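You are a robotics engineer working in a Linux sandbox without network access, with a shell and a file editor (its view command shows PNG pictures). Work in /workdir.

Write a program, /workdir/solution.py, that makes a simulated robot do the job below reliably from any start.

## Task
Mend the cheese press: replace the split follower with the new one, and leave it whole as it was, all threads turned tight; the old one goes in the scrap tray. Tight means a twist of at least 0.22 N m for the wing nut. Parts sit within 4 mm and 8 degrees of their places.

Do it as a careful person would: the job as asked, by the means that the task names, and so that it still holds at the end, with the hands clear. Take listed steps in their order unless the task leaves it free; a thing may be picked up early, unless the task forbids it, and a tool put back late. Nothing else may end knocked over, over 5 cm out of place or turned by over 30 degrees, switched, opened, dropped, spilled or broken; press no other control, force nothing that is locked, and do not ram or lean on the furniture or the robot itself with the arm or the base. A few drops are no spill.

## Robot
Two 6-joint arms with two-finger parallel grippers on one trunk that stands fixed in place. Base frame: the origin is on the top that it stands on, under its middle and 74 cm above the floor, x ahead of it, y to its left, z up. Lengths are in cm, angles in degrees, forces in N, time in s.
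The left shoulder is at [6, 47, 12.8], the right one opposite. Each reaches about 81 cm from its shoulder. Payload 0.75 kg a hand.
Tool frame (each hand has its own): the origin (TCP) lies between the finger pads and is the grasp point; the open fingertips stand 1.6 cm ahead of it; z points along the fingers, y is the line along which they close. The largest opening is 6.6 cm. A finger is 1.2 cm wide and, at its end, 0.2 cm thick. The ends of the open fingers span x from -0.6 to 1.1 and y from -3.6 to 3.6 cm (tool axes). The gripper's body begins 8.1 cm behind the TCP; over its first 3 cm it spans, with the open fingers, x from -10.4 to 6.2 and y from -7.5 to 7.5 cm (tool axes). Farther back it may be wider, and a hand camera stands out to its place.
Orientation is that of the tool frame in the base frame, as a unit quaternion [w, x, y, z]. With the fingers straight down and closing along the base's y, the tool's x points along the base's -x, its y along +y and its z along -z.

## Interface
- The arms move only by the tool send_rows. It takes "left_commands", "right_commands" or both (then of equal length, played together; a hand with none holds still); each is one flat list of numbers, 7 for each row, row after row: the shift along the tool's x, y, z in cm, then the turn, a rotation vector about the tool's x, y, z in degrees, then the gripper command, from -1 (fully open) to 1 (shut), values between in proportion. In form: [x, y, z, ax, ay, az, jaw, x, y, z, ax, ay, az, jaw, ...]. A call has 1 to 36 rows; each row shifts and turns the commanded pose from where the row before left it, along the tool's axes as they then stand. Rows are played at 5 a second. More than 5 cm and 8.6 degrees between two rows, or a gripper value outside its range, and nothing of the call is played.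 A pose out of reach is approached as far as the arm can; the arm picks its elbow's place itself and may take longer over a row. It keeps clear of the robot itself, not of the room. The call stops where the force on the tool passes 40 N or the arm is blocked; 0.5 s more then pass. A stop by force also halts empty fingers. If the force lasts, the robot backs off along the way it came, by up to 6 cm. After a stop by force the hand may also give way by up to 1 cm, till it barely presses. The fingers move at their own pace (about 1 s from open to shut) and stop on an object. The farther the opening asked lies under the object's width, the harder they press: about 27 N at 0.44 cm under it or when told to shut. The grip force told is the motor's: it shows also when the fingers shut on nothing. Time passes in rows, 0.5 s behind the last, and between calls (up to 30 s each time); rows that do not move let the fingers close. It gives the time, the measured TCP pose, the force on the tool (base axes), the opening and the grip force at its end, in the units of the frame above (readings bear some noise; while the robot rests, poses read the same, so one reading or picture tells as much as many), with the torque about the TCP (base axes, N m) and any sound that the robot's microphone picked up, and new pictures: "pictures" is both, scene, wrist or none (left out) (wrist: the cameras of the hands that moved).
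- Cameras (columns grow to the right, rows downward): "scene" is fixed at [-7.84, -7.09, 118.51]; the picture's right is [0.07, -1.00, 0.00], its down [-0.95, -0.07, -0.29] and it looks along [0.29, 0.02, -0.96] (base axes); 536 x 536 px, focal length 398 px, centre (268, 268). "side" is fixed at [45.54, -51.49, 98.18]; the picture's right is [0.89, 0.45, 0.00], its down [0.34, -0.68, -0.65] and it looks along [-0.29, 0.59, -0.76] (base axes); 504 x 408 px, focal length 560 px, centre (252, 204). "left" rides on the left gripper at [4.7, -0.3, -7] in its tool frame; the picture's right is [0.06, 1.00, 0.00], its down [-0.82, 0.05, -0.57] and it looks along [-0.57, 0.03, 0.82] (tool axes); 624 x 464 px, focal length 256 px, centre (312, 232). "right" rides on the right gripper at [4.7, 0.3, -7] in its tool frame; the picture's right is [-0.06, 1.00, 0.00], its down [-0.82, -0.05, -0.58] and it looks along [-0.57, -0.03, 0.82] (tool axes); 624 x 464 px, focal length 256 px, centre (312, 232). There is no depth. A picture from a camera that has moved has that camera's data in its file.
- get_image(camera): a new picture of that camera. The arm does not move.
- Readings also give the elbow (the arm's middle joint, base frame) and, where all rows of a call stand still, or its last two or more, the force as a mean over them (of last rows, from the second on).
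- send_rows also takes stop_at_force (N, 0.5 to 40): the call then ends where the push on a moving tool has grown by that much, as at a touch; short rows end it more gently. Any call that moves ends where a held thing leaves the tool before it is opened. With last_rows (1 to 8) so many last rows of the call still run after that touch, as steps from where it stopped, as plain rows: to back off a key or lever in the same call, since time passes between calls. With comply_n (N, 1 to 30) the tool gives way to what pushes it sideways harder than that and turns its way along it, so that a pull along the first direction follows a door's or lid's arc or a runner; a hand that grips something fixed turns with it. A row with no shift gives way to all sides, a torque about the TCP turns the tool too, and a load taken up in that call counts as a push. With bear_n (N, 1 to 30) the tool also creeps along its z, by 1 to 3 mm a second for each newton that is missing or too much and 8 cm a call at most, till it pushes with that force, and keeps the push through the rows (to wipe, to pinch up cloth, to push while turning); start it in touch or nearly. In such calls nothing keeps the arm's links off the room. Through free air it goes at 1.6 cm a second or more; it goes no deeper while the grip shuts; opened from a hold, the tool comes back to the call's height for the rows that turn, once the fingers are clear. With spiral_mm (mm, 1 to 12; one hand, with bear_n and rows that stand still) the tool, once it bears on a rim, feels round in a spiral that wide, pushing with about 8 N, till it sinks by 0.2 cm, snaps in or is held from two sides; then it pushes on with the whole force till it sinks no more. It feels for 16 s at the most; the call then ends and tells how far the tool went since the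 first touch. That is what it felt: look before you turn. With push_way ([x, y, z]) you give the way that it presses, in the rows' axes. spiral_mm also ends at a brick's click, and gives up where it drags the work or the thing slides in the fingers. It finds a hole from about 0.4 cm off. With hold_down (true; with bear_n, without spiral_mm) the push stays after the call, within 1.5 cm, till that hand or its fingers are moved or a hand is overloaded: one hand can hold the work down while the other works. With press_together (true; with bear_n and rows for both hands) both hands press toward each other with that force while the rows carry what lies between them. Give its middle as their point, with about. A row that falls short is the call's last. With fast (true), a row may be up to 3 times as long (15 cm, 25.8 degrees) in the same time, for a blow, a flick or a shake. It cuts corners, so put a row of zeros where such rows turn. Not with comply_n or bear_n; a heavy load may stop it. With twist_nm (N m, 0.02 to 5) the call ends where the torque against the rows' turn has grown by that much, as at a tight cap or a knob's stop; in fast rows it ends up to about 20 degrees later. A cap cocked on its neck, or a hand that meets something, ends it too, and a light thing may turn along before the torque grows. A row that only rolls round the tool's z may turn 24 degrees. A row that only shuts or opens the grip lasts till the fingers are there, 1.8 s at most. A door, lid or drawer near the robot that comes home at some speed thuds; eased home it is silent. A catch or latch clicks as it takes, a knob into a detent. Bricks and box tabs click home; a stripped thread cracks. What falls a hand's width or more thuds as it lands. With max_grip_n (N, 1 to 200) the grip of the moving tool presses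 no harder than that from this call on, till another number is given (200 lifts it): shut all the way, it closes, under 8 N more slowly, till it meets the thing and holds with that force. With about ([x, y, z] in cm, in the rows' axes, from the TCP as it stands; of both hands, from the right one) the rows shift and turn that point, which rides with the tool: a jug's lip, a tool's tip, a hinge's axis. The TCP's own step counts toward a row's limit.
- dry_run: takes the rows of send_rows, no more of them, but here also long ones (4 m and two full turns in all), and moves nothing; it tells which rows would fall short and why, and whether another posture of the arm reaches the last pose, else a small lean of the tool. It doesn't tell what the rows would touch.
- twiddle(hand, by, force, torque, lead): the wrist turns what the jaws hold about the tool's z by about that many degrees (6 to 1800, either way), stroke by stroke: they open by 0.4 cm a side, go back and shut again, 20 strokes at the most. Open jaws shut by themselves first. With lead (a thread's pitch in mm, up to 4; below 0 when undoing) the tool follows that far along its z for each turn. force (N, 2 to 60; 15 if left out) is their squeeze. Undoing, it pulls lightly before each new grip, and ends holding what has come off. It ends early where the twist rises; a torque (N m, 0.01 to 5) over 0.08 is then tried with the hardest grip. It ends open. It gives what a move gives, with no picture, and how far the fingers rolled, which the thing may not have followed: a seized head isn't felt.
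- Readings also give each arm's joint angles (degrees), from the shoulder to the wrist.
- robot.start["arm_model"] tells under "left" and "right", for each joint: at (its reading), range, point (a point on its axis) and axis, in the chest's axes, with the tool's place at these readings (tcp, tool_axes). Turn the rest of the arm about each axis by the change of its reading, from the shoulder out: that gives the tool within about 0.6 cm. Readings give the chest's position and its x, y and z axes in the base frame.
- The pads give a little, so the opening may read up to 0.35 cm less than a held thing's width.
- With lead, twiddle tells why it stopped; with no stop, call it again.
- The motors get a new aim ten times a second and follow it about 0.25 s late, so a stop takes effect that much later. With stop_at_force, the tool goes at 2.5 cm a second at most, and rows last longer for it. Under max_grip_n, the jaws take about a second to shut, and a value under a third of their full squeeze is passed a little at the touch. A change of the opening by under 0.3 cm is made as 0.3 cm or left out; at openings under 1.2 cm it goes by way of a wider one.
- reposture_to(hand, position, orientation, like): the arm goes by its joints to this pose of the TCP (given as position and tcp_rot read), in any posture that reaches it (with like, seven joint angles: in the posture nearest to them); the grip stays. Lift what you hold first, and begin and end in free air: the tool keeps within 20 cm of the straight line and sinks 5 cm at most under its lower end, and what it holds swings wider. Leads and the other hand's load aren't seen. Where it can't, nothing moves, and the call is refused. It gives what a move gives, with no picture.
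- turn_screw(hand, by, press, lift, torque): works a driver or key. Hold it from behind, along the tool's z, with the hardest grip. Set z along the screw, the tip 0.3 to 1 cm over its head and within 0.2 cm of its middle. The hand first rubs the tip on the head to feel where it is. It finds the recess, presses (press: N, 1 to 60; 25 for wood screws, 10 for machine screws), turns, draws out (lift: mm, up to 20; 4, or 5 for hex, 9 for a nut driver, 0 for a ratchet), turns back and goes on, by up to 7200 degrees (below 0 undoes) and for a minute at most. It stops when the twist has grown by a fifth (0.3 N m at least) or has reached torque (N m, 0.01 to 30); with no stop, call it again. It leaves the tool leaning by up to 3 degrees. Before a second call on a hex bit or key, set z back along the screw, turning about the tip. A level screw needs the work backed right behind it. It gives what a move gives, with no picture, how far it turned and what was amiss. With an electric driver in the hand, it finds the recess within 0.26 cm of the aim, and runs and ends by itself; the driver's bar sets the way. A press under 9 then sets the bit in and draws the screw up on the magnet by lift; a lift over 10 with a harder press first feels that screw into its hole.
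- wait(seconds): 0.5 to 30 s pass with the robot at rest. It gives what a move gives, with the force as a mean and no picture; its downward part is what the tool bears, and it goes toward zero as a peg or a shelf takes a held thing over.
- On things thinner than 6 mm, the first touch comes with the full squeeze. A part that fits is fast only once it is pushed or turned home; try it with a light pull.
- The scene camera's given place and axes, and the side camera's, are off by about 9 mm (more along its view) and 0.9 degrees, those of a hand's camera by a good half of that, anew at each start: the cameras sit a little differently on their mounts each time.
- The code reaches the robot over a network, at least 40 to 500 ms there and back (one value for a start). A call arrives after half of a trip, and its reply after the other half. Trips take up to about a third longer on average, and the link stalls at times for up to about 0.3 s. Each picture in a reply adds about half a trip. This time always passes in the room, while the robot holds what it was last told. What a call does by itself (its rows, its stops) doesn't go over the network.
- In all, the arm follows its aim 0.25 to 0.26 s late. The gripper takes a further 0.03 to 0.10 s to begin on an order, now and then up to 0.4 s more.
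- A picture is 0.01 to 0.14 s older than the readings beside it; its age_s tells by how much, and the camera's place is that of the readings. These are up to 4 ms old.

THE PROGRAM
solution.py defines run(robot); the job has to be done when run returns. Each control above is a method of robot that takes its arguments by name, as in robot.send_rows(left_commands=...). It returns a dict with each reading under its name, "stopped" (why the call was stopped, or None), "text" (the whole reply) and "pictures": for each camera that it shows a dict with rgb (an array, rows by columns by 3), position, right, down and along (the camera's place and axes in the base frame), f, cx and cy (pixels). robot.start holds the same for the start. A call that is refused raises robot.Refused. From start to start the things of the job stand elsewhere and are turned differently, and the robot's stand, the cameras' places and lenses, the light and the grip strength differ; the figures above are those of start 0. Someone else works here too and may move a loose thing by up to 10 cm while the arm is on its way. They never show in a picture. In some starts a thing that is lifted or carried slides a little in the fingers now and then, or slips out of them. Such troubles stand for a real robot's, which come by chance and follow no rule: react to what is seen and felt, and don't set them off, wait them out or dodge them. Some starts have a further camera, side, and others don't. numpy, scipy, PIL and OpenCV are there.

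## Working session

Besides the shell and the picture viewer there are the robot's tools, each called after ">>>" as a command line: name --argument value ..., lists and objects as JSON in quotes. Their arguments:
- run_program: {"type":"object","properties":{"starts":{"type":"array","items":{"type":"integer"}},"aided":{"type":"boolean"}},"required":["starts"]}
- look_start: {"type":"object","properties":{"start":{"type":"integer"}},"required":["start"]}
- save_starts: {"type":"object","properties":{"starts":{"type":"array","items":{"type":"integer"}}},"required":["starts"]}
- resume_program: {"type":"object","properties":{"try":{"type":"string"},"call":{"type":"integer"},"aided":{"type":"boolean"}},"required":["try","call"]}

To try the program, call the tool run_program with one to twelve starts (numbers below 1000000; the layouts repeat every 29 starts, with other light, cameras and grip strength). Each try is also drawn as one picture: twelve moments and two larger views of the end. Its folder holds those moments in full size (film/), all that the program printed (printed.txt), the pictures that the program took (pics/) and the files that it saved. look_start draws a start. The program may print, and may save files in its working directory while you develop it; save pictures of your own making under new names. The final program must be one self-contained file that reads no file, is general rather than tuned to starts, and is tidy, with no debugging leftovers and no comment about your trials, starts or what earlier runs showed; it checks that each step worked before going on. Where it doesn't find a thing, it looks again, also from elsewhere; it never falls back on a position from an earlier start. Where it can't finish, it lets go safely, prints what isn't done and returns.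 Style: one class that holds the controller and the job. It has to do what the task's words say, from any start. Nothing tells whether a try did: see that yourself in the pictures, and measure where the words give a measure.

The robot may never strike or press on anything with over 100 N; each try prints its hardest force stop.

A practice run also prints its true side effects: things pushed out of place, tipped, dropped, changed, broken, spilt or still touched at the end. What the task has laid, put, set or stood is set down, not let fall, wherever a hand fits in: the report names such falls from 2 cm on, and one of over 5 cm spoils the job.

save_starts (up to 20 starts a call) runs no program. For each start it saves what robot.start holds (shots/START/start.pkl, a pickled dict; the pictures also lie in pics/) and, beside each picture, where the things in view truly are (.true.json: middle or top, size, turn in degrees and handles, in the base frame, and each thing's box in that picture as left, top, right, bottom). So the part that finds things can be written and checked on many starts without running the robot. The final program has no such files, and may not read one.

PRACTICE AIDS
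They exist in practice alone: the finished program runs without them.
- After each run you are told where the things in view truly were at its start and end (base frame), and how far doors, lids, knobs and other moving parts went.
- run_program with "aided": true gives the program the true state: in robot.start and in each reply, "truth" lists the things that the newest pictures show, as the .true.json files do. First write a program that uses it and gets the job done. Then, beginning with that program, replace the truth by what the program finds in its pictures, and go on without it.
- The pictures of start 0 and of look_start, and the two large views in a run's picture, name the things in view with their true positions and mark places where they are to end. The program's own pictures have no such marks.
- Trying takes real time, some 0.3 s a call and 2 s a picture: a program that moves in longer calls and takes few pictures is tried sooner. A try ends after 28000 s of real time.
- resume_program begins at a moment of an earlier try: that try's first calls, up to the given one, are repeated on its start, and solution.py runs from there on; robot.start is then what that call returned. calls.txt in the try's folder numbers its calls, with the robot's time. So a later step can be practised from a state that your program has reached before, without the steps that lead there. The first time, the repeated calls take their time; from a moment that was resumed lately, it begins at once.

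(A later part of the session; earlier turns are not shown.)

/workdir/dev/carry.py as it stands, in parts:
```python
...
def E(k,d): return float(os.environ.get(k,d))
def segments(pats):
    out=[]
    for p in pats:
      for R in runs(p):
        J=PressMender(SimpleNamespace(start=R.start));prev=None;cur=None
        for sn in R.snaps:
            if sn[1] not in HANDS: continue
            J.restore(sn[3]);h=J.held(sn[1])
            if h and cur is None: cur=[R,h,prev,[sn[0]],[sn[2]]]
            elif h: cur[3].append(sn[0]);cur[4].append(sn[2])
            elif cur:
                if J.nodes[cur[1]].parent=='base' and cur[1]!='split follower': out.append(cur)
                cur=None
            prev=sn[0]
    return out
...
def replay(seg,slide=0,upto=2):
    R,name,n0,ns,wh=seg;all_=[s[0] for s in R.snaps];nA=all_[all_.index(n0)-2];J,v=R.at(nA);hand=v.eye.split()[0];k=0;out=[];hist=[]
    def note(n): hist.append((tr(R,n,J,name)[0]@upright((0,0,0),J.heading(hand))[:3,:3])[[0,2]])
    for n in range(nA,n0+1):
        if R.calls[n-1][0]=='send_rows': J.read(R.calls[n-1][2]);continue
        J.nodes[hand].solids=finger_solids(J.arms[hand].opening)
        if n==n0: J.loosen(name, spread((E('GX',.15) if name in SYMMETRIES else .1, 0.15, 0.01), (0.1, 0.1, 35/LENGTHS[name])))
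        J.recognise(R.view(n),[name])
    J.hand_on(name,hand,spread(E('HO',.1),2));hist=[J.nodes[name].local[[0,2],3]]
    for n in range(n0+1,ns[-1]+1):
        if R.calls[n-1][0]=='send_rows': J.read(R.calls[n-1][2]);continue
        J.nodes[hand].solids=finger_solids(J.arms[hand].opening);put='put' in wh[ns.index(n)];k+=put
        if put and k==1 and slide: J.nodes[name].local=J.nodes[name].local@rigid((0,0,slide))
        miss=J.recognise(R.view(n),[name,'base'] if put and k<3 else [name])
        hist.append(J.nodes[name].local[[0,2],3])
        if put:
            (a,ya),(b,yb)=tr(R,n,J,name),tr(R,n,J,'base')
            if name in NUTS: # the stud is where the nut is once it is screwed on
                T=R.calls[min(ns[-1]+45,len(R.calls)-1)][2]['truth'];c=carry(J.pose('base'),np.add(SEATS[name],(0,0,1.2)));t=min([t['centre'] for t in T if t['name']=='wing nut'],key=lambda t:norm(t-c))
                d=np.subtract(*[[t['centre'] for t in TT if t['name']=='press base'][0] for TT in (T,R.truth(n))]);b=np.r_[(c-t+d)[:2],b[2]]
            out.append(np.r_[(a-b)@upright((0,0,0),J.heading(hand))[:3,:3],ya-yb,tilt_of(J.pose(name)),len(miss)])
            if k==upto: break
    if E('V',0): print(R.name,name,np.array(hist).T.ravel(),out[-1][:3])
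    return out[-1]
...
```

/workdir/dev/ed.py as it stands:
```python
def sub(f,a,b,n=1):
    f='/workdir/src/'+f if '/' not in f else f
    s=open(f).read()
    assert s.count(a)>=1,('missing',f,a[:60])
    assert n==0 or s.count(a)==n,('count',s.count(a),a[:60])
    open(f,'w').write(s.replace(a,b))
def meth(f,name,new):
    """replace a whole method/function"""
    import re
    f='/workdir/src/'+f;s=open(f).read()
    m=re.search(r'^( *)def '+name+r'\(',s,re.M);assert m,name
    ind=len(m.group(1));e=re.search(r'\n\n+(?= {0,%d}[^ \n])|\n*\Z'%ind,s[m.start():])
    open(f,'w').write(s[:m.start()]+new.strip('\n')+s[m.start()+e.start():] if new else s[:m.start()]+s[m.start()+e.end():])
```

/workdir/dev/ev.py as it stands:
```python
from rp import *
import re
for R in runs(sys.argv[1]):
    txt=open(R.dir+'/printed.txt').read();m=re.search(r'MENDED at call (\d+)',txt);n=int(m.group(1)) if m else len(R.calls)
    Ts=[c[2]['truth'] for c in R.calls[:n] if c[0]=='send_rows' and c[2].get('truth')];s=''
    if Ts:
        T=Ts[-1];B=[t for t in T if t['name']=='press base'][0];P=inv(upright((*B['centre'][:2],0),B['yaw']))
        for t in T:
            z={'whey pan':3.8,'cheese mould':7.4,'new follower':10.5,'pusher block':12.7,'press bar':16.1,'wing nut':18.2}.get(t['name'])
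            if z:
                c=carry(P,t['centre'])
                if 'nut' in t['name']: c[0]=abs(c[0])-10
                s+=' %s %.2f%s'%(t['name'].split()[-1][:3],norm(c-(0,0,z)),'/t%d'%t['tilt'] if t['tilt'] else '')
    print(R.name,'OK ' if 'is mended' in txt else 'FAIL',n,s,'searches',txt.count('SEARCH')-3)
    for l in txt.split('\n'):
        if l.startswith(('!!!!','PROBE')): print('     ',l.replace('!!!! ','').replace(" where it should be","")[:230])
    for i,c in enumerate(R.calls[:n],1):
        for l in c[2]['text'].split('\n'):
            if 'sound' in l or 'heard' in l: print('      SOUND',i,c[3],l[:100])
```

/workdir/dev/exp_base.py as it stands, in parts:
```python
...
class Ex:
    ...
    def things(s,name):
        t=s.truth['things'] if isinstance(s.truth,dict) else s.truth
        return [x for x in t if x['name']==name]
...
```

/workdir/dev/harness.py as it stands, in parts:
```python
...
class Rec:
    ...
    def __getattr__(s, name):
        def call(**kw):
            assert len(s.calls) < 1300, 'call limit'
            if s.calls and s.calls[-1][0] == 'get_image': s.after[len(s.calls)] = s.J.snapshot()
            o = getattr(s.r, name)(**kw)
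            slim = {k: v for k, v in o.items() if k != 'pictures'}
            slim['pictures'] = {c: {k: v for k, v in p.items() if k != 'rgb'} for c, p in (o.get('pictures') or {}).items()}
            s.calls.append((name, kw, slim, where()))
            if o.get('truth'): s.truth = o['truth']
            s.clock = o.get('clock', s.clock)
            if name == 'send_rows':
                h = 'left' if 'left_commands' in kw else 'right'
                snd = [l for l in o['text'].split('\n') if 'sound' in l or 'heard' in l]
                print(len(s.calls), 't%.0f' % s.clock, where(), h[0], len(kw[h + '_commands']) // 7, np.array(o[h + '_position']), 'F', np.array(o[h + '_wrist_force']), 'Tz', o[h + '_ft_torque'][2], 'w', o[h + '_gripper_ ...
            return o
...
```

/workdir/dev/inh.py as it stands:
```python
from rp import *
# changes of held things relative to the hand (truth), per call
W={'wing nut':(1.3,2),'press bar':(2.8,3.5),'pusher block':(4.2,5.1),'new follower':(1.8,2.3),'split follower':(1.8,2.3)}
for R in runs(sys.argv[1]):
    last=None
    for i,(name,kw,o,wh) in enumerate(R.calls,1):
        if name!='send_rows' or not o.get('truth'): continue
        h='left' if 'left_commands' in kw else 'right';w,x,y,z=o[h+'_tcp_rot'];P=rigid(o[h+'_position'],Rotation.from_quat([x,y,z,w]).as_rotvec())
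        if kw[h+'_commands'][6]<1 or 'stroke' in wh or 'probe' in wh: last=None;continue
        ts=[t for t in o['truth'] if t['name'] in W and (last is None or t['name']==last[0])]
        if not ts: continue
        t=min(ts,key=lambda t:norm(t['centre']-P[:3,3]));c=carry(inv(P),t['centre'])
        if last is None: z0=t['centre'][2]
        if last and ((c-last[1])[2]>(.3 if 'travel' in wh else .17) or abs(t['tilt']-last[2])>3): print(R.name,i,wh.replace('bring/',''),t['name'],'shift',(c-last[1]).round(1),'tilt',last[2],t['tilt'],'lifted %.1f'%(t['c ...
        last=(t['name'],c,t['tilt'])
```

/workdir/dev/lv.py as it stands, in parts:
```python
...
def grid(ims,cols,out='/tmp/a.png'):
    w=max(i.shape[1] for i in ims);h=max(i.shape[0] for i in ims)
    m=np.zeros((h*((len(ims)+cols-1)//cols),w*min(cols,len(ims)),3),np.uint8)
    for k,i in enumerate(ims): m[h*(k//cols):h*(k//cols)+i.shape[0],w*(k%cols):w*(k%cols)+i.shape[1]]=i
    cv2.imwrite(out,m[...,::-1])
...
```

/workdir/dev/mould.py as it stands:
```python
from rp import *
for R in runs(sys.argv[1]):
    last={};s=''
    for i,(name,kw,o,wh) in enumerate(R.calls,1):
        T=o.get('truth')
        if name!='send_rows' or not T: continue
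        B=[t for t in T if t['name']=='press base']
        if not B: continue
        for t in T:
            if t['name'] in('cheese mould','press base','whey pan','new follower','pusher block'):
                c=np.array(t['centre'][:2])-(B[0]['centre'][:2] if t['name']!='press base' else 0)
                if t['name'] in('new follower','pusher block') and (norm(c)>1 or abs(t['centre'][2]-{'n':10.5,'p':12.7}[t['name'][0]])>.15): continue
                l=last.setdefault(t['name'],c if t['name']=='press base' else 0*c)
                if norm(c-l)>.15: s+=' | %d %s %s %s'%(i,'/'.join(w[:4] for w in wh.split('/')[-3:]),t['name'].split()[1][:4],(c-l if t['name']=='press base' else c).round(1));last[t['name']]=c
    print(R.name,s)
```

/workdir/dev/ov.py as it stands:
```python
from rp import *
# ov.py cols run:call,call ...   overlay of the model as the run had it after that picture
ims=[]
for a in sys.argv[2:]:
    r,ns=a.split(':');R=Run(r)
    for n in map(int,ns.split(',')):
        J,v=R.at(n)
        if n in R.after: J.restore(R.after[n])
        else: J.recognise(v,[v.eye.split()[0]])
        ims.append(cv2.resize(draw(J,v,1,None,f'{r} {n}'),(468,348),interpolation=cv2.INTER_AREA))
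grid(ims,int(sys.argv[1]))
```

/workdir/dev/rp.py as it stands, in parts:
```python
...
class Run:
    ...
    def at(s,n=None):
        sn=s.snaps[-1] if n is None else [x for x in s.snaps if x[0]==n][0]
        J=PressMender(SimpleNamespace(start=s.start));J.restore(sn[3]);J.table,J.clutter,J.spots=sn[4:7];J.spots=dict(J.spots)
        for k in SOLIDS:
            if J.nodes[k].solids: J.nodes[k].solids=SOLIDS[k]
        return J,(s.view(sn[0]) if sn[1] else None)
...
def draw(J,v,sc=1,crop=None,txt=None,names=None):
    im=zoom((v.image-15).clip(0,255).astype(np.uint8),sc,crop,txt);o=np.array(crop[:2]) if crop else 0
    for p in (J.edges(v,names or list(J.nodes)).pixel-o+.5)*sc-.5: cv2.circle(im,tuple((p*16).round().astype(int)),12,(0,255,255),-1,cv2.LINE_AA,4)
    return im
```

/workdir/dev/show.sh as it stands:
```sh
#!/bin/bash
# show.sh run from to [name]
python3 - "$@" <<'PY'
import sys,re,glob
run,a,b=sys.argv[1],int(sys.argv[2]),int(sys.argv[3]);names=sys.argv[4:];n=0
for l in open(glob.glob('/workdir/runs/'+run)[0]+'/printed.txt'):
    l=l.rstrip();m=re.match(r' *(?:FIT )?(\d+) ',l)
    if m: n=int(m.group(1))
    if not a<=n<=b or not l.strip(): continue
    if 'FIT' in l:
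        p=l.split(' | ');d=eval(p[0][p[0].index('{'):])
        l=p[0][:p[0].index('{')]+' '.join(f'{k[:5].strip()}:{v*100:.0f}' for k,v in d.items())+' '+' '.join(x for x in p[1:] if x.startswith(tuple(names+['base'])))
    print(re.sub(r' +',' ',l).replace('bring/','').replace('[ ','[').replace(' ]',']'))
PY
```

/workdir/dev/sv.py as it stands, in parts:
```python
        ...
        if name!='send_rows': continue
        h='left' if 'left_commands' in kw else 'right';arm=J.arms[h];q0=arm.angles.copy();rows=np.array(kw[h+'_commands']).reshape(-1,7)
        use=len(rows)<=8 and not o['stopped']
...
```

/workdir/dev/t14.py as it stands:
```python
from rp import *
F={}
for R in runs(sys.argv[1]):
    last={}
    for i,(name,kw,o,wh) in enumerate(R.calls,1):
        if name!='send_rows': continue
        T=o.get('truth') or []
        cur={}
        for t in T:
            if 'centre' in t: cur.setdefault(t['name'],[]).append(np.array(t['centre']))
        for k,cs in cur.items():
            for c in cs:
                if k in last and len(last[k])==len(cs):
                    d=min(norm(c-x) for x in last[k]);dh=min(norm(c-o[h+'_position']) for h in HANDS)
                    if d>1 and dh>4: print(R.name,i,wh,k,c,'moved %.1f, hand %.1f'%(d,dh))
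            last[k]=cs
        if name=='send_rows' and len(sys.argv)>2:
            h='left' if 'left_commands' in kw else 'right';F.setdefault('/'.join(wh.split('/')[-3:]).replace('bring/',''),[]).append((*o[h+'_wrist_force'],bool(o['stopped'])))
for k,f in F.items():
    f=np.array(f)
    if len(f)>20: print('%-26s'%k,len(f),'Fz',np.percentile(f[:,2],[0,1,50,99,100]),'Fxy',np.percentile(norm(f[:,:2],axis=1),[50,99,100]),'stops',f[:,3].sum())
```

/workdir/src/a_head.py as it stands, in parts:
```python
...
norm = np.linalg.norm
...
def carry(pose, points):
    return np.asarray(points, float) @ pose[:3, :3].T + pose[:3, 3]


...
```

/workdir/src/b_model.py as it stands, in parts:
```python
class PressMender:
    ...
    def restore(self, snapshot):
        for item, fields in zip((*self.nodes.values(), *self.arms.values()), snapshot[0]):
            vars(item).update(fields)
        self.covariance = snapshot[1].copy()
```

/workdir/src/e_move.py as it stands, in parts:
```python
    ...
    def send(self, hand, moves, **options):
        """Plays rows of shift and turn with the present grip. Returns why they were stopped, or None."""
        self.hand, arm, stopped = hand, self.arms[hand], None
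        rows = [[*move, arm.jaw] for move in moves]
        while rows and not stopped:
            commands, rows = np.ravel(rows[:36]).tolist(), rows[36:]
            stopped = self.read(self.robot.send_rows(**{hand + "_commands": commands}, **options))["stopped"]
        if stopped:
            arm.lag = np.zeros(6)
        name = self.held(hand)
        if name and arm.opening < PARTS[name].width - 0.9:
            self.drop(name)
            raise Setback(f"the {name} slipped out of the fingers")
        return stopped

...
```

```bash
cd /workdir/dev && export OMP_NUM_THREADS=1; python3 ev.py '015*'; python3 mould.py '015*'; python3 inh.py '015*' | cut -c1-170; python3 t14.py '015*'
```

```text
015_start29 OK  606  pan 0.00 mou 0.10 fol 0.10 blo 0.10 bar 0.20 nut 0.03 nut 0.07 searches 7
015_start32 OK  590  pan 0.00 mou 0.10 fol 0.30 blo 0.22 bar 0.00 nut 0.02 nut 0.02 searches 13
      Setback 330 the block isn't seen
015_start34 OK  599  pan 0.00 mou 0.00 fol 0.14 blo 0.22 bar 0.10 nut 0.11 nut 0.01 searches 7
015_start35 OK  601  pan 0.00 mou 0.14 fol 0.22 blo 0.14 bar 0.22 nut 0.09 nut 0.06 searches 17
015_start36 OK  595  pan 0.00 mou 0.00 fol 0.10 blo 0.10 bar 0.00 nut 0.02 nut 0.15 searches 10
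      Setback 382 the first nut isn't seen
015_start37 FAIL 563  pan 0.10 mou 0.10 fol 0.20 blo 0.10 bar 0.14 nut 0.08 nut 0.07 searches 13
      Unfinished 562 the bar isn't in its place
015_start38 OK  574  pan 0.10 mou 0.22 fol 0.32 blo 0.41 bar 0.22 nut 0.07 nut 0.03 searches 11
      Setback 268 the new follower isn't seen
015_start39 OK  592  pan 0.00 mou 0.00 fol 0.10 blo 0.10 bar 0.10 nut 0.09 nut 0.09 searches 3
015_start40 OK  590  pan 0.00 mou 0.00 fol 0.10 blo 0.10 bar 0.10 nut 0.04 nut 0.11 searches 9
015_start43 OK  590  pan 0.00 mou 0.00 fol 0.10 blo 0.20 bar 0.14 nut 0.05 nut 0.05 searches 9
015_start44 OK  613  pan 0.00 mou 0.10 fol 0.10 blo 0.10 bar 0.10 nut 0.05 nut 0.05 searches 3
015_start46 OK  632  pan 0.00 mou 0.10 fol 0.00 blo 0.00 bar 0.14 nut 0.07 nut 0.08 searches 9
015_start29  | 520 turn/stro/roll base [-0.1  0.2]
015_start32  | 322 put/lowe/move foll [ 0.  -0.2] | 378 put/lowe/move bloc [ 0.1 -0.2]
015_start34  | 367 put/lowe/move bloc [0.1 0.2]
015_start35  | 28 turn/stro/grip bloc [-0.2  0.3] | 356 put/lowe/move bloc [0. 0.] | 424 turn/stro/roll foll [-0.1  0.2] | 440 turn/stro/roll base [-0.1  0.2]
015_start36  | 436 turn/stro/roll bloc [ 0.  -0.2]
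015_start37  | 299 brin/put/grip foll [ 0.  -0.2]
015_start38  | 294 put/lowe/move foll [ 0.  -0.2] | 320 put/lowe/move bloc [ 0.  -0.2] | 465 put/lowe/move moul [ 0.1 -0.2] | 465 put/lowe/move bloc [ 0.1 -0.4]
015_start39  | 382 brin/put/grip foll [0.  0.2] | 382 brin/put/grip bloc [0.  0.2]
015_start40 
015_start43  | 335 inse/lowe/move foll [0.  0.2] | 337 put/lowe/move bloc [0.  0.3]
015_start44  | 414 inse/lowe/move foll [ 0.  -0.2]
015_start46 
015_start29 395 put/insert/lower/move wing nut shift [-0.1  0.  -0.1] tilt 0 9 lifted 18.4 w 1.68 Fz 5.1 
015_start29 404 put/lower/move wing nut shift [ 0.2 -0.  -0.1] tilt 9 0 lifted 17.8 w 1.68 Fz 6.3 
015_start32 367 put/insert/reach/travel press bar shift [-0.  -0.1  0.3] tilt 0 1 lifted 19.6 w 3.13 Fz -0.2 
015_start35 488 put/insert/reach/travel wing nut shift [ 0.1 -0.1  0.3] tilt 0 0 lifted 20.0 w 1.69 Fz 0.8 
015_start38 209 put/reach/travel press bar shift [-0.2  0.1  0.3] tilt 0 1 lifted -11.9 w 3.12 Fz -2.7 
015_start38 360 take/rise/move wing nut shift [-0.  -0.   0.3] tilt 1 0 lifted 1.6 w 1.67 Fz -4.0 
015_start39 212 put/reach/travel press bar shift [-0.3  0.3  0.4] tilt 0 1 lifted -12.2 w 3.13 Fz -0.6 
015_start39 296 put/reach/travel new follower shift [-0.1 -0.4  0.3] tilt 0 1 lifted 15.2 w 2.01 Fz 3.3 
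015_start39 318 put/insert/reach/travel new follower shift [-0.2 -1.3  0.3] tilt 1 0 lifted 13.5 w 2.08 Fz 1.3 
015_start43 383 put/insert/reach/travel wing nut shift [ 0.3 -0.   0.3] tilt 1 2 lifted 21.2 w 1.69 Fz 7.5 
015_start43 393 put/insert/lower/move wing nut shift [-0.  -0.  -0.1] tilt 1 7 lifted 18.0 w 1.69 Fz 2.1 
015_start43 396 put/lower/move wing nut shift [ 0.1 -0.  -0. ] tilt 5 0 lifted 17.8 w 1.69 Fz 5.2 
015_start46 217 put/reach/travel press bar shift [-0.2 -0.1  0.4] tilt 0 1 lifted -11.7 w 3.12 Fz 0.0 
015_start46 350 put/insert/reach/travel press bar shift [ 0.1 -0.   0.3] tilt 0 0 lifted 19.6 w 3.12 Fz -2.1 
015_start32 329 bring/take/reach/travel pusher block [20.1 55.   2.5] moved 7.0, hand 11.2
015_start36 381 bring/take/reach/travel wing nut [27.6 30.9  1.2] moved 7.6, hand 10.5
015_start36 383 back_off/grip wing nut [27.9 29.6  1.2] moved 1.3, hand 11.5
015_start38 267 bring/take/move new follower [ 21.3 -21.4   1.6] moved 8.2, hand 8.7
```

```bash
cd /workdir/dev && cat > chg.py <<'EOF'
from rp import *
# chg.py run from to things...: lines only where a true position changes
R=Run(sys.argv[1]);a,b=int(sys.argv[2]),int(sys.argv[3]);last=None
for i,(name,kw,o,wh) in enumerate(R.calls[a-1:b],a):
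    if name!='send_rows': continue
    h='left' if 'left_commands' in kw else 'right';T=o['truth'];B=[t for t in T if t['name']=='press base'][0]
    s=' '.join('%s %.1f,%.1f%s'%(t['name'].split()[-1][:3],*t['centre'][:2],'/t%d'%t['tilt'] if t['tilt'] else '') for t in T if any(n in t['name'] for n in sys.argv[4:]) and norm(np.subtract(t['centre'],B['centre'])[:2])<1)
    if s!=last: print(i,'/'.join(w[:4] for w in wh.split('/')[-3:]),h[0],'z%.1f'%o[h+'_position'][2],s)
    last=s
EOF
python3 chg.py 015_start38 283 574 base mould "new f" block bar | head -70; ./show.sh 015_start38 283 325 new block | grep FIT | sed 's/ [a-z]*:[0-9]*//g'
```

```text
284 inse/sett/move r z15.3 bas 16.5,10.5 mou 16.5,10.5 fol 16.5,10.4
286 inse/sett/move r z14.8 bas 16.5,10.5 mou 16.5,10.5 fol 16.5,10.3
289 inse/lowe/move r z13.3 bas 16.5,10.5 mou 16.5,10.4 fol 16.5,10.2
290 inse/lowe/move r z12.7 bas 16.5,10.5 mou 16.6,10.4 fol 16.6,10.2
291 inse/sett/move r z12.7 bas 16.5,10.5 mou 16.6,10.4 fol 16.6,10.3
292 inse/sett/move r z12.6 bas 16.5,10.5 mou 16.6,10.4 fol 16.5,10.4
293 put/lowe/move r z12.2 bas 16.5,10.5 mou 16.6,10.4 fol 16.6,10.4
294 put/lowe/move r z12.2 bas 16.5,10.5 mou 16.6,10.4 fol 16.5,10.3
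296 brin/put/grip r z12.2 bas 16.5,10.5 mou 16.6,10.4 fol 16.5,10.4
308 inse/reac/trav l z18.1 bas 16.5,10.5 mou 16.6,10.4 fol 16.5,10.4 blo 16.3,10.4/t1
310 inse/sett/move l z17.0 bas 16.5,10.5 mou 16.6,10.4 fol 16.5,10.4 blo 16.6,10.4/t1
311 inse/sett/move l z17.0 bas 16.5,10.5 mou 16.6,10.4 fol 16.5,10.4 blo 16.6,10.3/t1
312 inse/sett/move l z17.0 bas 16.5,10.5 mou 16.6,10.4 fol 16.5,10.4 blo 16.6,10.4/t1
313 inse/sett/move l z17.2 bas 16.5,10.5 mou 16.6,10.4 fol 16.5,10.4 blo 16.5,10.3
315 inse/sett/move l z16.8 bas 16.5,10.5 mou 16.6,10.4 fol 16.5,10.4 blo 16.6,10.4
316 inse/sett/move l z16.8 bas 16.5,10.5 mou 16.6,10.4 fol 16.5,10.4 blo 16.5,10.3
319 inse/lowe/move l z15.0 bas 16.5,10.5 mou 16.6,10.4 fol 16.5,10.4 blo 16.5,10.4
320 put/lowe/move l z14.8 bas 16.5,10.5 mou 16.6,10.4 fol 16.5,10.3 blo 16.5,10.3
322 brin/put/grip l z14.8 bas 16.5,10.5 mou 16.6,10.4 fol 16.5,10.3 blo 16.6,10.2
335 inse/reac/trav l z22.1 bas 16.5,10.5 mou 16.6,10.4 fol 16.5,10.3 blo 16.6,10.2 bar 17.0,10.4
337 inse/sett/move l z21.0 bas 16.5,10.5 mou 16.6,10.4 fol 16.5,10.3 blo 16.6,10.2 bar 16.6,10.5/t1
339 inse/sett/move l z20.4 bas 16.5,10.5 mou 16.6,10.4 fol 16.5,10.3 blo 16.6,10.2 bar 16.5,10.5/t1
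340 inse/sett/move l z20.6 bas 16.5,10.5 mou 16.6,10.4 fol 16.5,10.3 blo 16.6,10.2 bar 16.6,10.4
342 inse/lowe/move l z19.6 bas 16.5,10.5 mou 16.6,10.4 fol 16.5,10.3 blo 16.6,10.2 bar 16.5,10.5/t1
344 put/lowe/move l z18.8 bas 16.5,10.5 mou 16.6,10.4 fol 16.5,10.3 blo 16.6,10.2 bar 16.6,10.4
346 put/lowe/move l z17.1 bas 16.5,10.5 mou 16.6,10.4 fol 16.6,10.2 blo 16.6,10.2 bar 16.6,10.4
368 put/lowe/move l z19.8 bas 16.6,10.5 mou 16.6,10.4 fol 16.6,10.2 blo 16.6,10.2 bar 16.6,10.4
465 put/lowe/move l z19.7 bas 16.5,10.5 mou 16.6,10.3 fol 16.6,10.2 blo 16.6,10.1 bar 16.6,10.3
490 turn/stro/grip l z19.7 bas 16.5,10.4 mou 16.6,10.3 fol 16.6,10.2 blo 16.6,10.1 bar 16.6,10.3
501 turn/stro/roll l z19.7 bas 16.5,10.4 mou 16.6,10.3 fol 16.5,10.2 blo 16.6,10.1 bar 16.6,10.3
506 turn/stro/roll l z19.5 bas 16.5,10.5 mou 16.6,10.3 fol 16.5,10.2 blo 16.6,10.1 bar 16.6,10.3
536 turn/stro/roll l z19.1 bas 16.5,10.5 mou 16.6,10.3 fol 16.6,10.2 blo 16.6,10.1 bar 16.6,10.3
 FIT 283 put/insert new base [0.8 0.08 -0.05] y-0.1 block [0.57 0.06 0.] new follower [0.79 0.22 0.08] tilt 1.2/1
 FIT 285 put/insert new base [0.81 0.04 -0.05] y-0.3 block [0.57 0.06 0.] new follower [0.75 0.24 -0.03]
 FIT 288 put/insert new base [0.77 0.04 -0.05] y-0.3 new follower [0.78 0.19 -0.04]
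 FIT 295 put new base [0.79 0.05 -0.05] y-0.4 new follower [0.79 0.2 -0.1]
 FIT 298 put new base [0.79 0.07 -0.05] y0.2 new follower [0.85 0.21 -0.02]
 FIT 301 take new base [0.78 -0.08 -0.05] y0.4 block [0.68 0.11 -0.01] new follower [0.84 0.06 -0.02]
 FIT 303 take base [0.78 -0.12 -0.05] y0.4 block [0.72 0.06 -0.01]
 FIT 306 take base [0.74 -0.18 -0.05] y0.4 block [0.68 -0.04 -0.02]
 FIT 309 put/insert new base [0.8 -0.14 -0.05] y0.4 block [0.76 -0.01 0.28] tilt 0.3/1 new follower [0.86 -0. -0.02]
 FIT 314 put/insert new base [0.82 -0.16 -0.05] y0.4 block [0.76 0.03 0.27] new follower [0.89 -0.03 -0.02]
 FIT 318 put/insert new base [0.81 -0.14 -0.05] y0.4 block [0.83 -0.02 0.2] new follower [0.87 -0.01 -0.02]
 FIT 321 put new base [0.82 -0.17 -0.05] y0.4 block [0.83 -0.05 0.22] new follower [0.88 0.05 -0.02]
 FIT 324 put new base [0.8 -0.16 -0.05] y0.2 block [0.71 0. 0.06] new follower [0.87 0.06 -0.02]
```

```bash
cd /workdir/dev && export OMP_NUM_THREADS=1; python3 - <<'EOF'
from rp import *
ims=[]
for r,n in (('015_start38',306),('015_start38',314),('015_start38',324)):
    R=Run(r);J,v=R.at(n);J.restore(R.after[n]);ims.append(draw(J,v,2,(180,20,450,340),f'{r} {n}'))
grid(ims,3)
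EOF
./show.sh 015_start37 553 563 bar first second | grep -v "^5"
```

```text
 SETTLED [0.04 0.04 -0.01] [0.03 0.04 0.07]
 FIT 559 tighten/turn_nut bar:67 base:81 left:79 mould:85 new f:33 pan:62 secon:55 split:75 tray:74 bar [-0.67 -0.18 0.01] y-1.0 base [-0.64 -0.29 -0.06] y-1.1 second nut [-0.68 -0.03 0.01] y-3.1
 SEARCH 559 tighten/turn_nut/search_nearby second nut 0.75 | second nut [-0.74 0.01 0.01] y-1.2 | base [-0.64 -0.29 -0.06] y-1.1
 FIT 561 inspect bar:53 base:80 block:48 first:88 left:92 mould:96 new f:57 pan:48 secon:73 split:93 tray:93 bar [-0.64 -0.14 0.01] y-0.9 base [-0.61 -0.25 -0.06] y-1.0 first nut [-0.57 -0.27 0.02] y-1.8 second nut [-0.72 0.05 0.01] y-1.2
 SEARCH 561 inspect/search_nearby bar 0.75 | bar [-1.91 -0.7 0.01] y-1.0 | base [-0.61 -0.25 -0.06] y-1.0
!!!! Unfinished 562 the bar isn't in its place
Stopped, as the bar isn't in its place. Not done: look the press over.
MENDED at call 563 {'first nut': np.float64(-0.16597310547255884), 'second nut': np.float64(-0.25549516835219593)}
END clock 1082.4 real 1110 cpu 73 pictures 117
```

View /tmp/a.png

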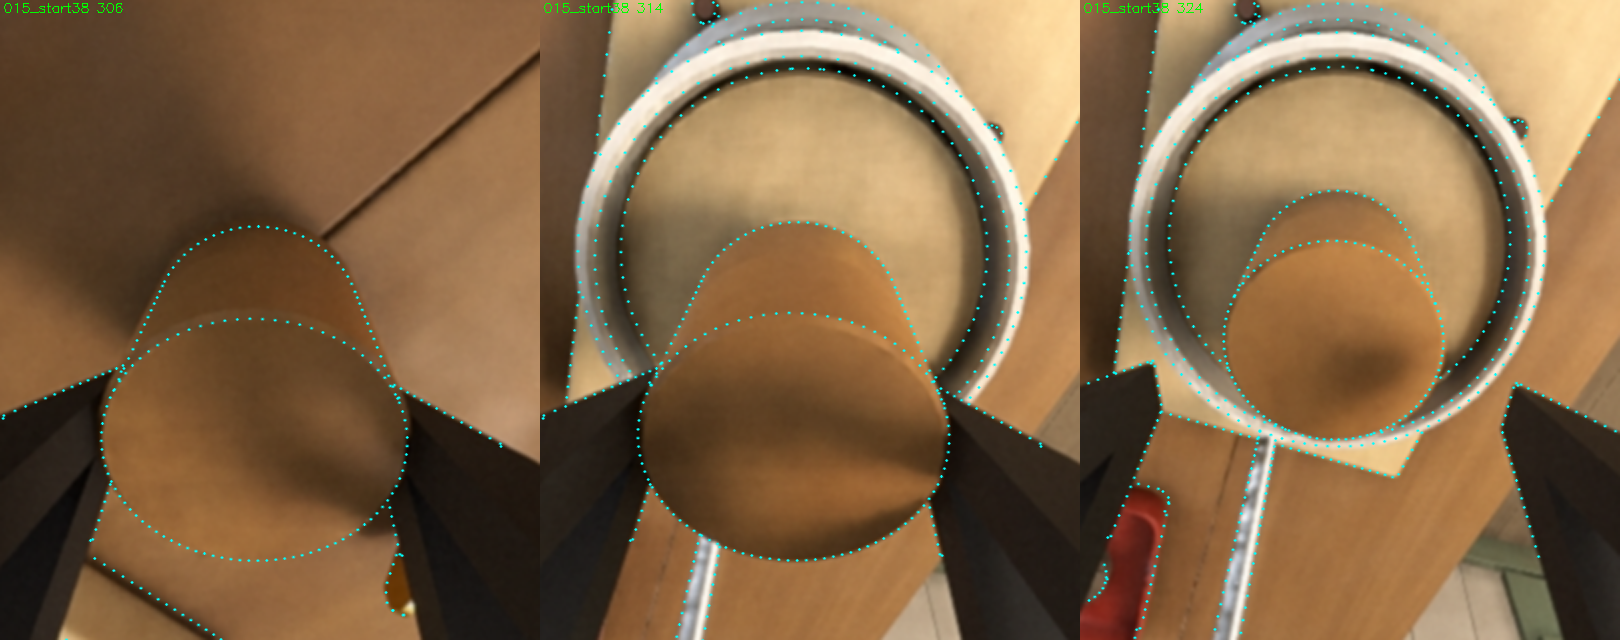

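```bash
cd /workdir/dev && export OMP_NUM_THREADS=1; python3 - <<'EOF'
from ed import *
sub('/workdir/dev/carry.py',"def segments","exec(os.environ.get('X',''))\ndef segments")
sub('/workdir/dev/carry.py',"E('HO',.1),2","E('HO',.06),1.5")
EOF
for x in "2.4,(0.1,4.87)" "2.45,(0.1,4.87)" "2.45,(0.2,4.8)" "2.42,(0.25,4.85)" "2.45,(0.3,4.95)"; do echo $x; P='013* 015*' N=block X="SOLIDS['block']=[drum('wood',$x)]" python3 carry.py | head -1; done; P='015*' N="new bar nut" python3 carry.py
```

```text
2.4,(0.1,4.87)
block  22 xy [0.08 0.19 0.2 ] mean [-0.02  0.  ] sd [0.08 0.06] z [0.07 0.21 0.32] yaw  tilt [0.36 1.86] missing 0.0 ('015_start43', 321)
2.45,(0.1,4.87)
block  22 xy [0.11 0.16 0.2 ] mean [0.06 0.01] sd [0.08 0.06] z [-0.06  0.11  0.2 ] yaw  tilt [0.45 1.63] missing 0.0 ('015_start35', 346)
2.45,(0.2,4.8)
block  22 xy [0.08 0.17 0.28] mean [0.05 0.  ] sd [0.09 0.06] z [-0.01  0.19  0.29] yaw  tilt [0.68 1.98] missing 0.0 ('013_start41', 305)
2.42,(0.25,4.85)
block  22 xy [0.09 0.18 0.21] mean [0. 0.] sd [0.09 0.06] z [0.02 0.21 0.3 ] yaw  tilt [0.52 2.07] missing 0.0 ('013_start41', 305)
2.45,(0.3,4.95)
block  22 xy [0.1  0.16 0.19] mean [0.05 0.01] sd [0.08 0.06] z [-0.12  0.03  0.14] yaw  tilt [0.61 1.65] missing 0.0 ('015_start35', 346)
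new    12 xy [0.07 0.21 0.47] mean [0.06 0.01] sd [0.12 0.09] z [-0.04  0.06  0.14] yaw  tilt [0.14 0.31] missing 0.0 ('015_start44', 324)
bar    12 xy [0.14 0.18 0.21] mean [ 0.08 -0.02] sd [0.1  0.06] z [0.05 0.13 0.25] yaw [0.28 1.03] tilt [0.31 0.51] missing 0.0 ('015_start40', 355)
nut    24 xy [0.13 0.18 0.25] mean [-0.09 -0.01] sd [0.07 0.07] z [-0.09  0.12  0.23] yaw [0.4  1.62] tilt [0.32 0.71] missing 0.0 ('015_start38', 446)
32.71297025680542
015_start38 280 new follower [  0.14   0.16   0.02 -82.58   0.17   0.  ]
015_start38 446 second nut [-0.25 -0.    0.22 -0.21  0.    0.  ]
015_start40 355 bar [ 0.2   0.06  0.14 -0.1   0.32  0.  ]
015_start44 324 new follower [ 0.42  0.22  0.02 76.17  0.09  0.  ]
```

```bash
cd /workdir/dev && export OMP_NUM_THREADS=1; ./show.sh 015_start44 322 366 new | grep -v "^3.*settle" | sed 's/ [bflprst][a-z]*:[0-9]*//g' | cut -c1-170; python3 chg.py 015_start44 326 370 base mould "new f"
```

```text
 SETTLED [0.03 0.04 0.07] [-0.14 -0.02 -0.02]
323 t560 take/grip l 2 [15.9 1.21 3.2] F [-2.2 7. -0.1] Tz -0.06 w 2.09
 FIT 324 take new base [0.11 0.67 -0.05] y-0.3 new follower [-0.26 -0.03 -0.06]
325 t563 take/rise/move l 7 [15.83 1.33 4.62] F [-1.5 4.2 -4.] Tz 0.0 w 2.09
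326 t567 put/insert/reach/travel l 19 [11.59 22.82 16.54] F [0.4 -0.1 -1.3] Tz 0.01 w 2.09
 FIT 327 put/insert new base [-0.05 0.51 -0.05] y0.6 new follower [0.04 0.05 -0.03] tilt 1.0/1
 SEARCH 327 put/insert/search_nearby base 0.80 | base [-0.39 0.26 -0.05] y-0.8 | base [-0.39 0.26 -0.05] y-0.8
 SETTLED [-0.01 0.03 -0.09] [-0.01 -0.13 0.14]
 FIT 329 put/insert new base [-0.4 0.25 -0.05] y-0.9 new follower [-0.01 -0.01 -0.04]
 SETTLED [0.01 -0. 0.05] [0.08 0.01 0.07]
331 t574 put/insert/lower/move l 5 [11.34 22.12 14.09] F [-0.8 2. -1.3] Tz -0.02 w 2.09
 FIT 332 put/insert mould:98 new base [-0.11 0.07 -0.05] y-1.1 new follower [-0.07 0.04 -0.01]
333 t576 put/insert/lower/move l 5 [11.49 22.1 13.32] F [0.4 -3.3 0.3] Tz 0.0 w 2.09
334 t578 put/insert/lower/move l 5 [11.45 22.04 12.6] F [0.4 0.8 0.4] Tz 0.02 w 2.09
 SETTLED [-0.05 -0.02 0.03] [0.13 -0.17 -0.]
335 t579 put/lower/move l 4 [11.47 22.03 12.19] F [-0.1 1.1 5.7] Tz 0.03 w 2.09
336 t580 put/lower/move l 3 [11.49 21.92 12.17] F [-0.5 -2.3 9.] Tz 0.05 w 2.09
 FIT 337 put mould:50 new base [-0.19 0.04 -0.04] y-1.3 new follower [0.02 0.03 -0.14]
338 t583 put/grip l 2 [11.49 21.9 12.18] F [0.7 0.1 1.5] Tz 0.04 w 4.99
339 t584 put/rise/move l 5 [11.5 22.05 15.33] F [1.2 0.9 -4.7] Tz 0.0 w 4.99
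 FIT 340 put mould:49 new base [-0.1 0.07 -0.05] y-0.6 new follower [0. -0.04 -0.02]
341 t586 take/grip l 2 [11.5 22.04 15.35] F [0.7 -1.9 -3.4] Tz 0.0 w 6.58
342 t590 take/reach/travel l 13 [20.14 37.89 11.66] F [3.1 -3.1 3.7] Tz -0.01 w 6.58
 FIT 343 take base [-0.16 0.05 -0.05] y-0.6
344 t591 take/move l 4 [20. 38.09 7.32] F [-3. 1. 1.2] Tz 0.1 w 6.58
 FIT 345 take base [-0.19 0.05 -0.05] y-0.6
 SETTLED [0.05 0.03 -0.03] [-0.08 0.04 -0.17]
347 t595 take/grip l 2 [20.13 38.13 4.63] F [0.1 -0.3 3.7] Tz 0.06 w 4.63
 FIT 348 take base [-0.18 0.06 -0.05] y-0.6
 SEARCH 348 take/search_nearby block 0.53 | block [0.14 -0.18 0.05] | base [-0.18 0.05 -0.05] y-0.6
349 t598 take/rise/move l 7 [19.92 38.24 6.47] F [0.1 -1.2 -4.8] Tz 0.03 w 4.63
350 t602 put/insert/reach/travel l 19 [11.51 22.09 18.31] F [0.9 -2. 1.1] Tz -0.02 w 4.63
 FIT 351 put/insert mould:44 new base [-0.09 0.08 -0.06] y-0.5 new follower [0.01 -0.03 -0.03]
 SETTLED [-0.05 0.03 -0.02] [-0.11 -0.04 0.07]
 FIT 353 put/insert mould:49 new base [-0.11 0.07 -0.06] y-0.5 new follower [0. -0.04 -0.03]
 SETTLED [0.01 0.03 -0.04] [0.01 0.02 -0.02]
357 t610 put/insert/lower/move l 5 [11.57 22.11 15.9] F [-0.7 2.2 -1.9] Tz 0.01 w 4.63
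 FIT 358 put/insert mould:46 new base [-0.1 0.07 -0.06] y-0.6 new follower [-0.09 -0.14 -0.03]
359 t612 put/insert/lower/move l 5 [11.63 22.1 15.26] F [1.5 -2.7 1.2] Tz 0.02 w 4.63
360 t613 put/insert/lower/move l 3 [11.58 22.16 15.15] F [-0.1 0.5 -0.8] Tz -0.04 w 4.63
 SETTLED [0. 0.07 0.02] [-0.09 0.08 -0.02]
361 t615 put/lower/move l 4 [11.58 22.03 14.82] F [1.1 -3.3 7.9] Tz 0.01 w 4.63
362 t616 put/lower/move l 3 [11.59 22. 14.81] F [-0.6 4. 9.] Tz 0.03 w 4.63
 FIT 363 put mould:26 new base [-0.04 0.11 -0.06] y-0.7 new follower [-0.03 -0.09 -0.04]
364 t618 put/grip l 2 [11.57 21.98 14.83] F [0. 2.2 -1.2] Tz -0.01 w 6.6
365 t620 put/rise/move l 5 [11.56 22.02 18.35] F [-0.1 0.8 -3.4] Tz 0.01 w 6.6
 FIT 366 put mould:46 new base [-0.06 0.08 -0.05] y-0.8 new follower [-0.05 -0.12 -0.04]
326 inse/reac/trav l z16.5 bas 11.3,22.1 mou 11.3,22.1 fol 11.3,22.9/t1
328 inse/sett/move l z15.2 bas 11.3,22.1 mou 11.3,22.1 fol 10.9,22.4
330 inse/sett/move l z14.9 bas 11.3,22.1 mou 11.3,22.1 fol 10.9,22.3
331 inse/lowe/move l z14.1 bas 11.3,22.1 mou 11.2,22.1 fol 11.1,22.2
333 inse/lowe/move l z13.3 bas 11.3,22.1 mou 11.2,22.1 fol 11.2,22.2/t1
334 inse/lowe/move l z12.6 bas 11.3,22.1 mou 11.2,22.1 fol 11.2,22.1
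335 put/lowe/move l z12.2 bas 11.3,22.1 mou 11.3,22.1 fol 11.2,22.1
336 put/lowe/move l z12.2 bas 11.3,22.1 mou 11.3,22.1 fol 11.2,22.0
357 inse/lowe/move l z15.9 bas 11.3,22.1 mou 11.3,22.1 fol 11.3,22.1
```

```bash
cd /workdir/dev && export OMP_NUM_THREADS=1; for k in 1.012 1.022; do P='015*' N=nut X="NUT[1:]=[prism('brass', [(side * x*$k, y, z) for x, z in WING for y in (-0.2, 0.2)]) for side in (1, -1)]" python3 carry.py | head -1; done;  P='013* 015*' N=bar X="SOLIDS['bar']=[box('beech', (-12.2, 12.2), (-1.62, 1.62), (0, 1.8))]+[drum('hole', 0.55, (1.79, 1.81), at=(x, 0)) for x in (-10, 10)]" python3 carry.py | head -1;  P='013* 015*' N=bar X="SOLIDS['bar']=[box('beech', (-12.1, 12.1), (-1.6, 1.6), (0, 1.8))]+[drum('hole', 0.55, (1.79, 1.81), at=(x, 0)) for x in (-10, 10)]" python3 carry.py | head -1; P='013* 015*' N=block X="SOLIDS['block']=[drum('wood',2.42,(0.15,4.97))]" python3 carry.py | head -1
```

```text
nut    24 xy [0.14 0.18 0.26] mean [-0.1  -0.01] sd [0.07 0.07] z [-0.08  0.12  0.24] yaw [0.4  1.34] tilt [0.45 1.29] missing 0.0 ('015_start38', 446)
nut    24 xy [0.13 0.17 0.25] mean [-0.09 -0.01] sd [0.07 0.07] z [-0.08  0.1   0.24] yaw [0.36 1.24] tilt [0.42 1.68] missing 0.0 ('015_start38', 446)
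bar    21 xy [0.23 0.33 0.34] mean [ 0.19 -0.  ] sd [0.11 0.06] z [-0.06  0.05  0.16] yaw [0.22 1.07] tilt [0.24 0.5 ] missing 0.0 ('013_start50', 325)
bar    21 xy [0.14 0.25 0.26] mean [ 0.1  -0.01] sd [0.11 0.06] z [0.02 0.12 0.23] yaw [0.23 1.07] tilt [0.23 0.49] missing 0.0 ('015_start36', 360)
block  22 xy [0.09 0.16 0.18] mean [0.02 0.01] sd [0.08 0.06] z [-0.08  0.08  0.17] yaw  tilt [0.32 1.85] missing 0.0 ('015_start43', 321)
```

```bash
cd /workdir/dev && export OMP_NUM_THREADS=1; for k in "0.06,0" "0.06,0.06"; do P='015*' N=nut X="a,b=$k;NUT[:]=[drum('brass', 0.9, (0, 1.2+b), 0.43)]+[prism('brass', [(side * x, y, z+a) for x, z in WING for y in (-0.2, 0.2)]) for side in (1, -1)]" python3 carry.py | head -1; done; python3 ov.py 3 015_start44:321,324,327,329,332,340
```

```text
nut    24 xy [0.12 0.18 0.22] mean [-0.07 -0.01] sd [0.07 0.07] z [-0.1   0.08  0.27] yaw [0.37 1.69] tilt [0.32 2.26] missing 0.0 ('015_start38', 446)
nut    24 xy [0.15 0.19 0.24] mean [-0.1  -0.01] sd [0.08 0.07] z [-0.12  0.07  0.23] yaw [0.35 1.62] tilt [0.29 2.18] missing 0.0 ('015_start38', 446)Traceback (most recent call last):
  File "/workdir/dev/ov.py", line 7, in <module>
    J,v=R.at(n)
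        ~~~~^^^
  File "/workdir/dev/rp.py", line 17, in at
    sn=s.snaps[-1] if n is None else [x for x in s.snaps if x[0]==n][0]
                                     ~~~~~~~~~~~~~~~~~~~~~~~~~~~~~~~^^^
IndexError: list index out of range
```

View /tmp/a.png

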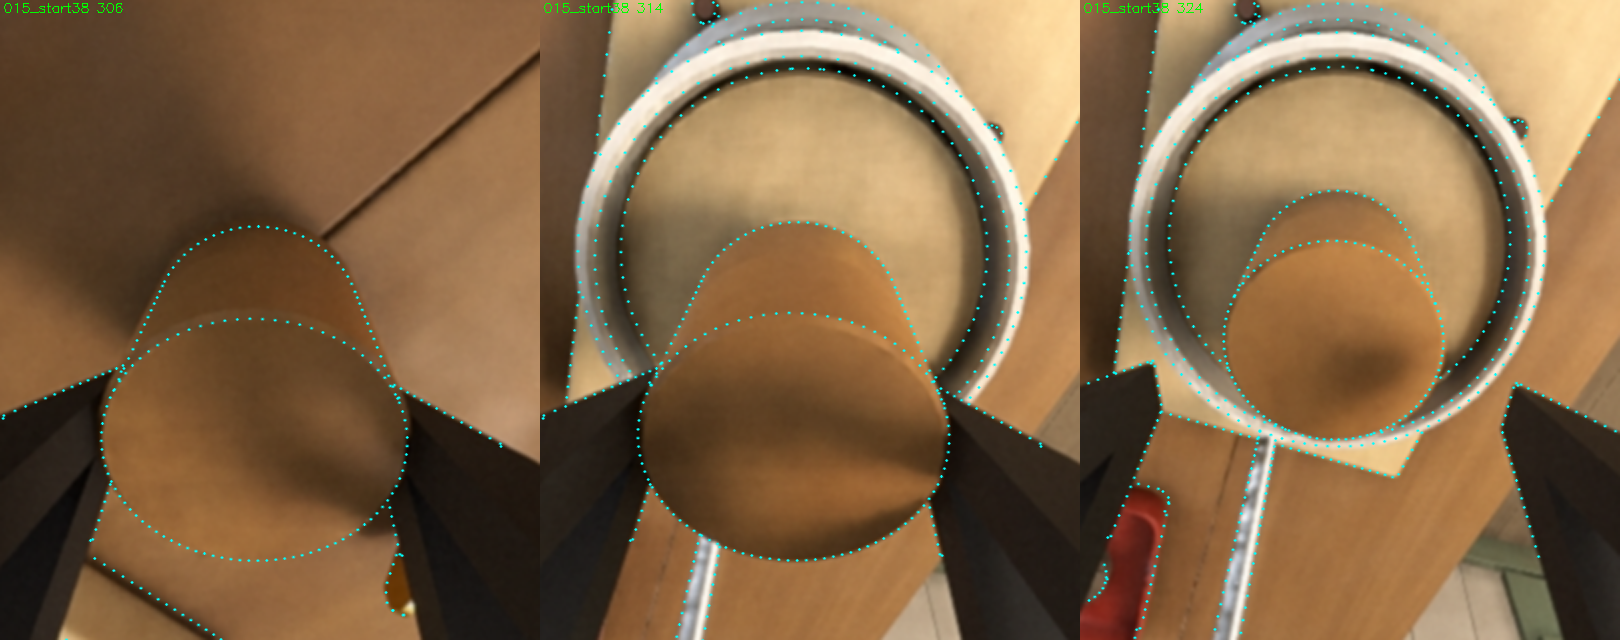

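```bash
cd /workdir/dev && export OMP_NUM_THREADS=1; rm -f /tmp/a.png; python3 - <<'EOF'
from rp import *
ims=[];R=Run('015_start44')
for n in (327,329,332,340):
    J,v=R.at(n);J.restore(R.after[n]);ims.append(draw(J,v,1,(0,0,624,400),f'{n}'))
grid(ims,2)
EOF
```

```text
(no output)
```

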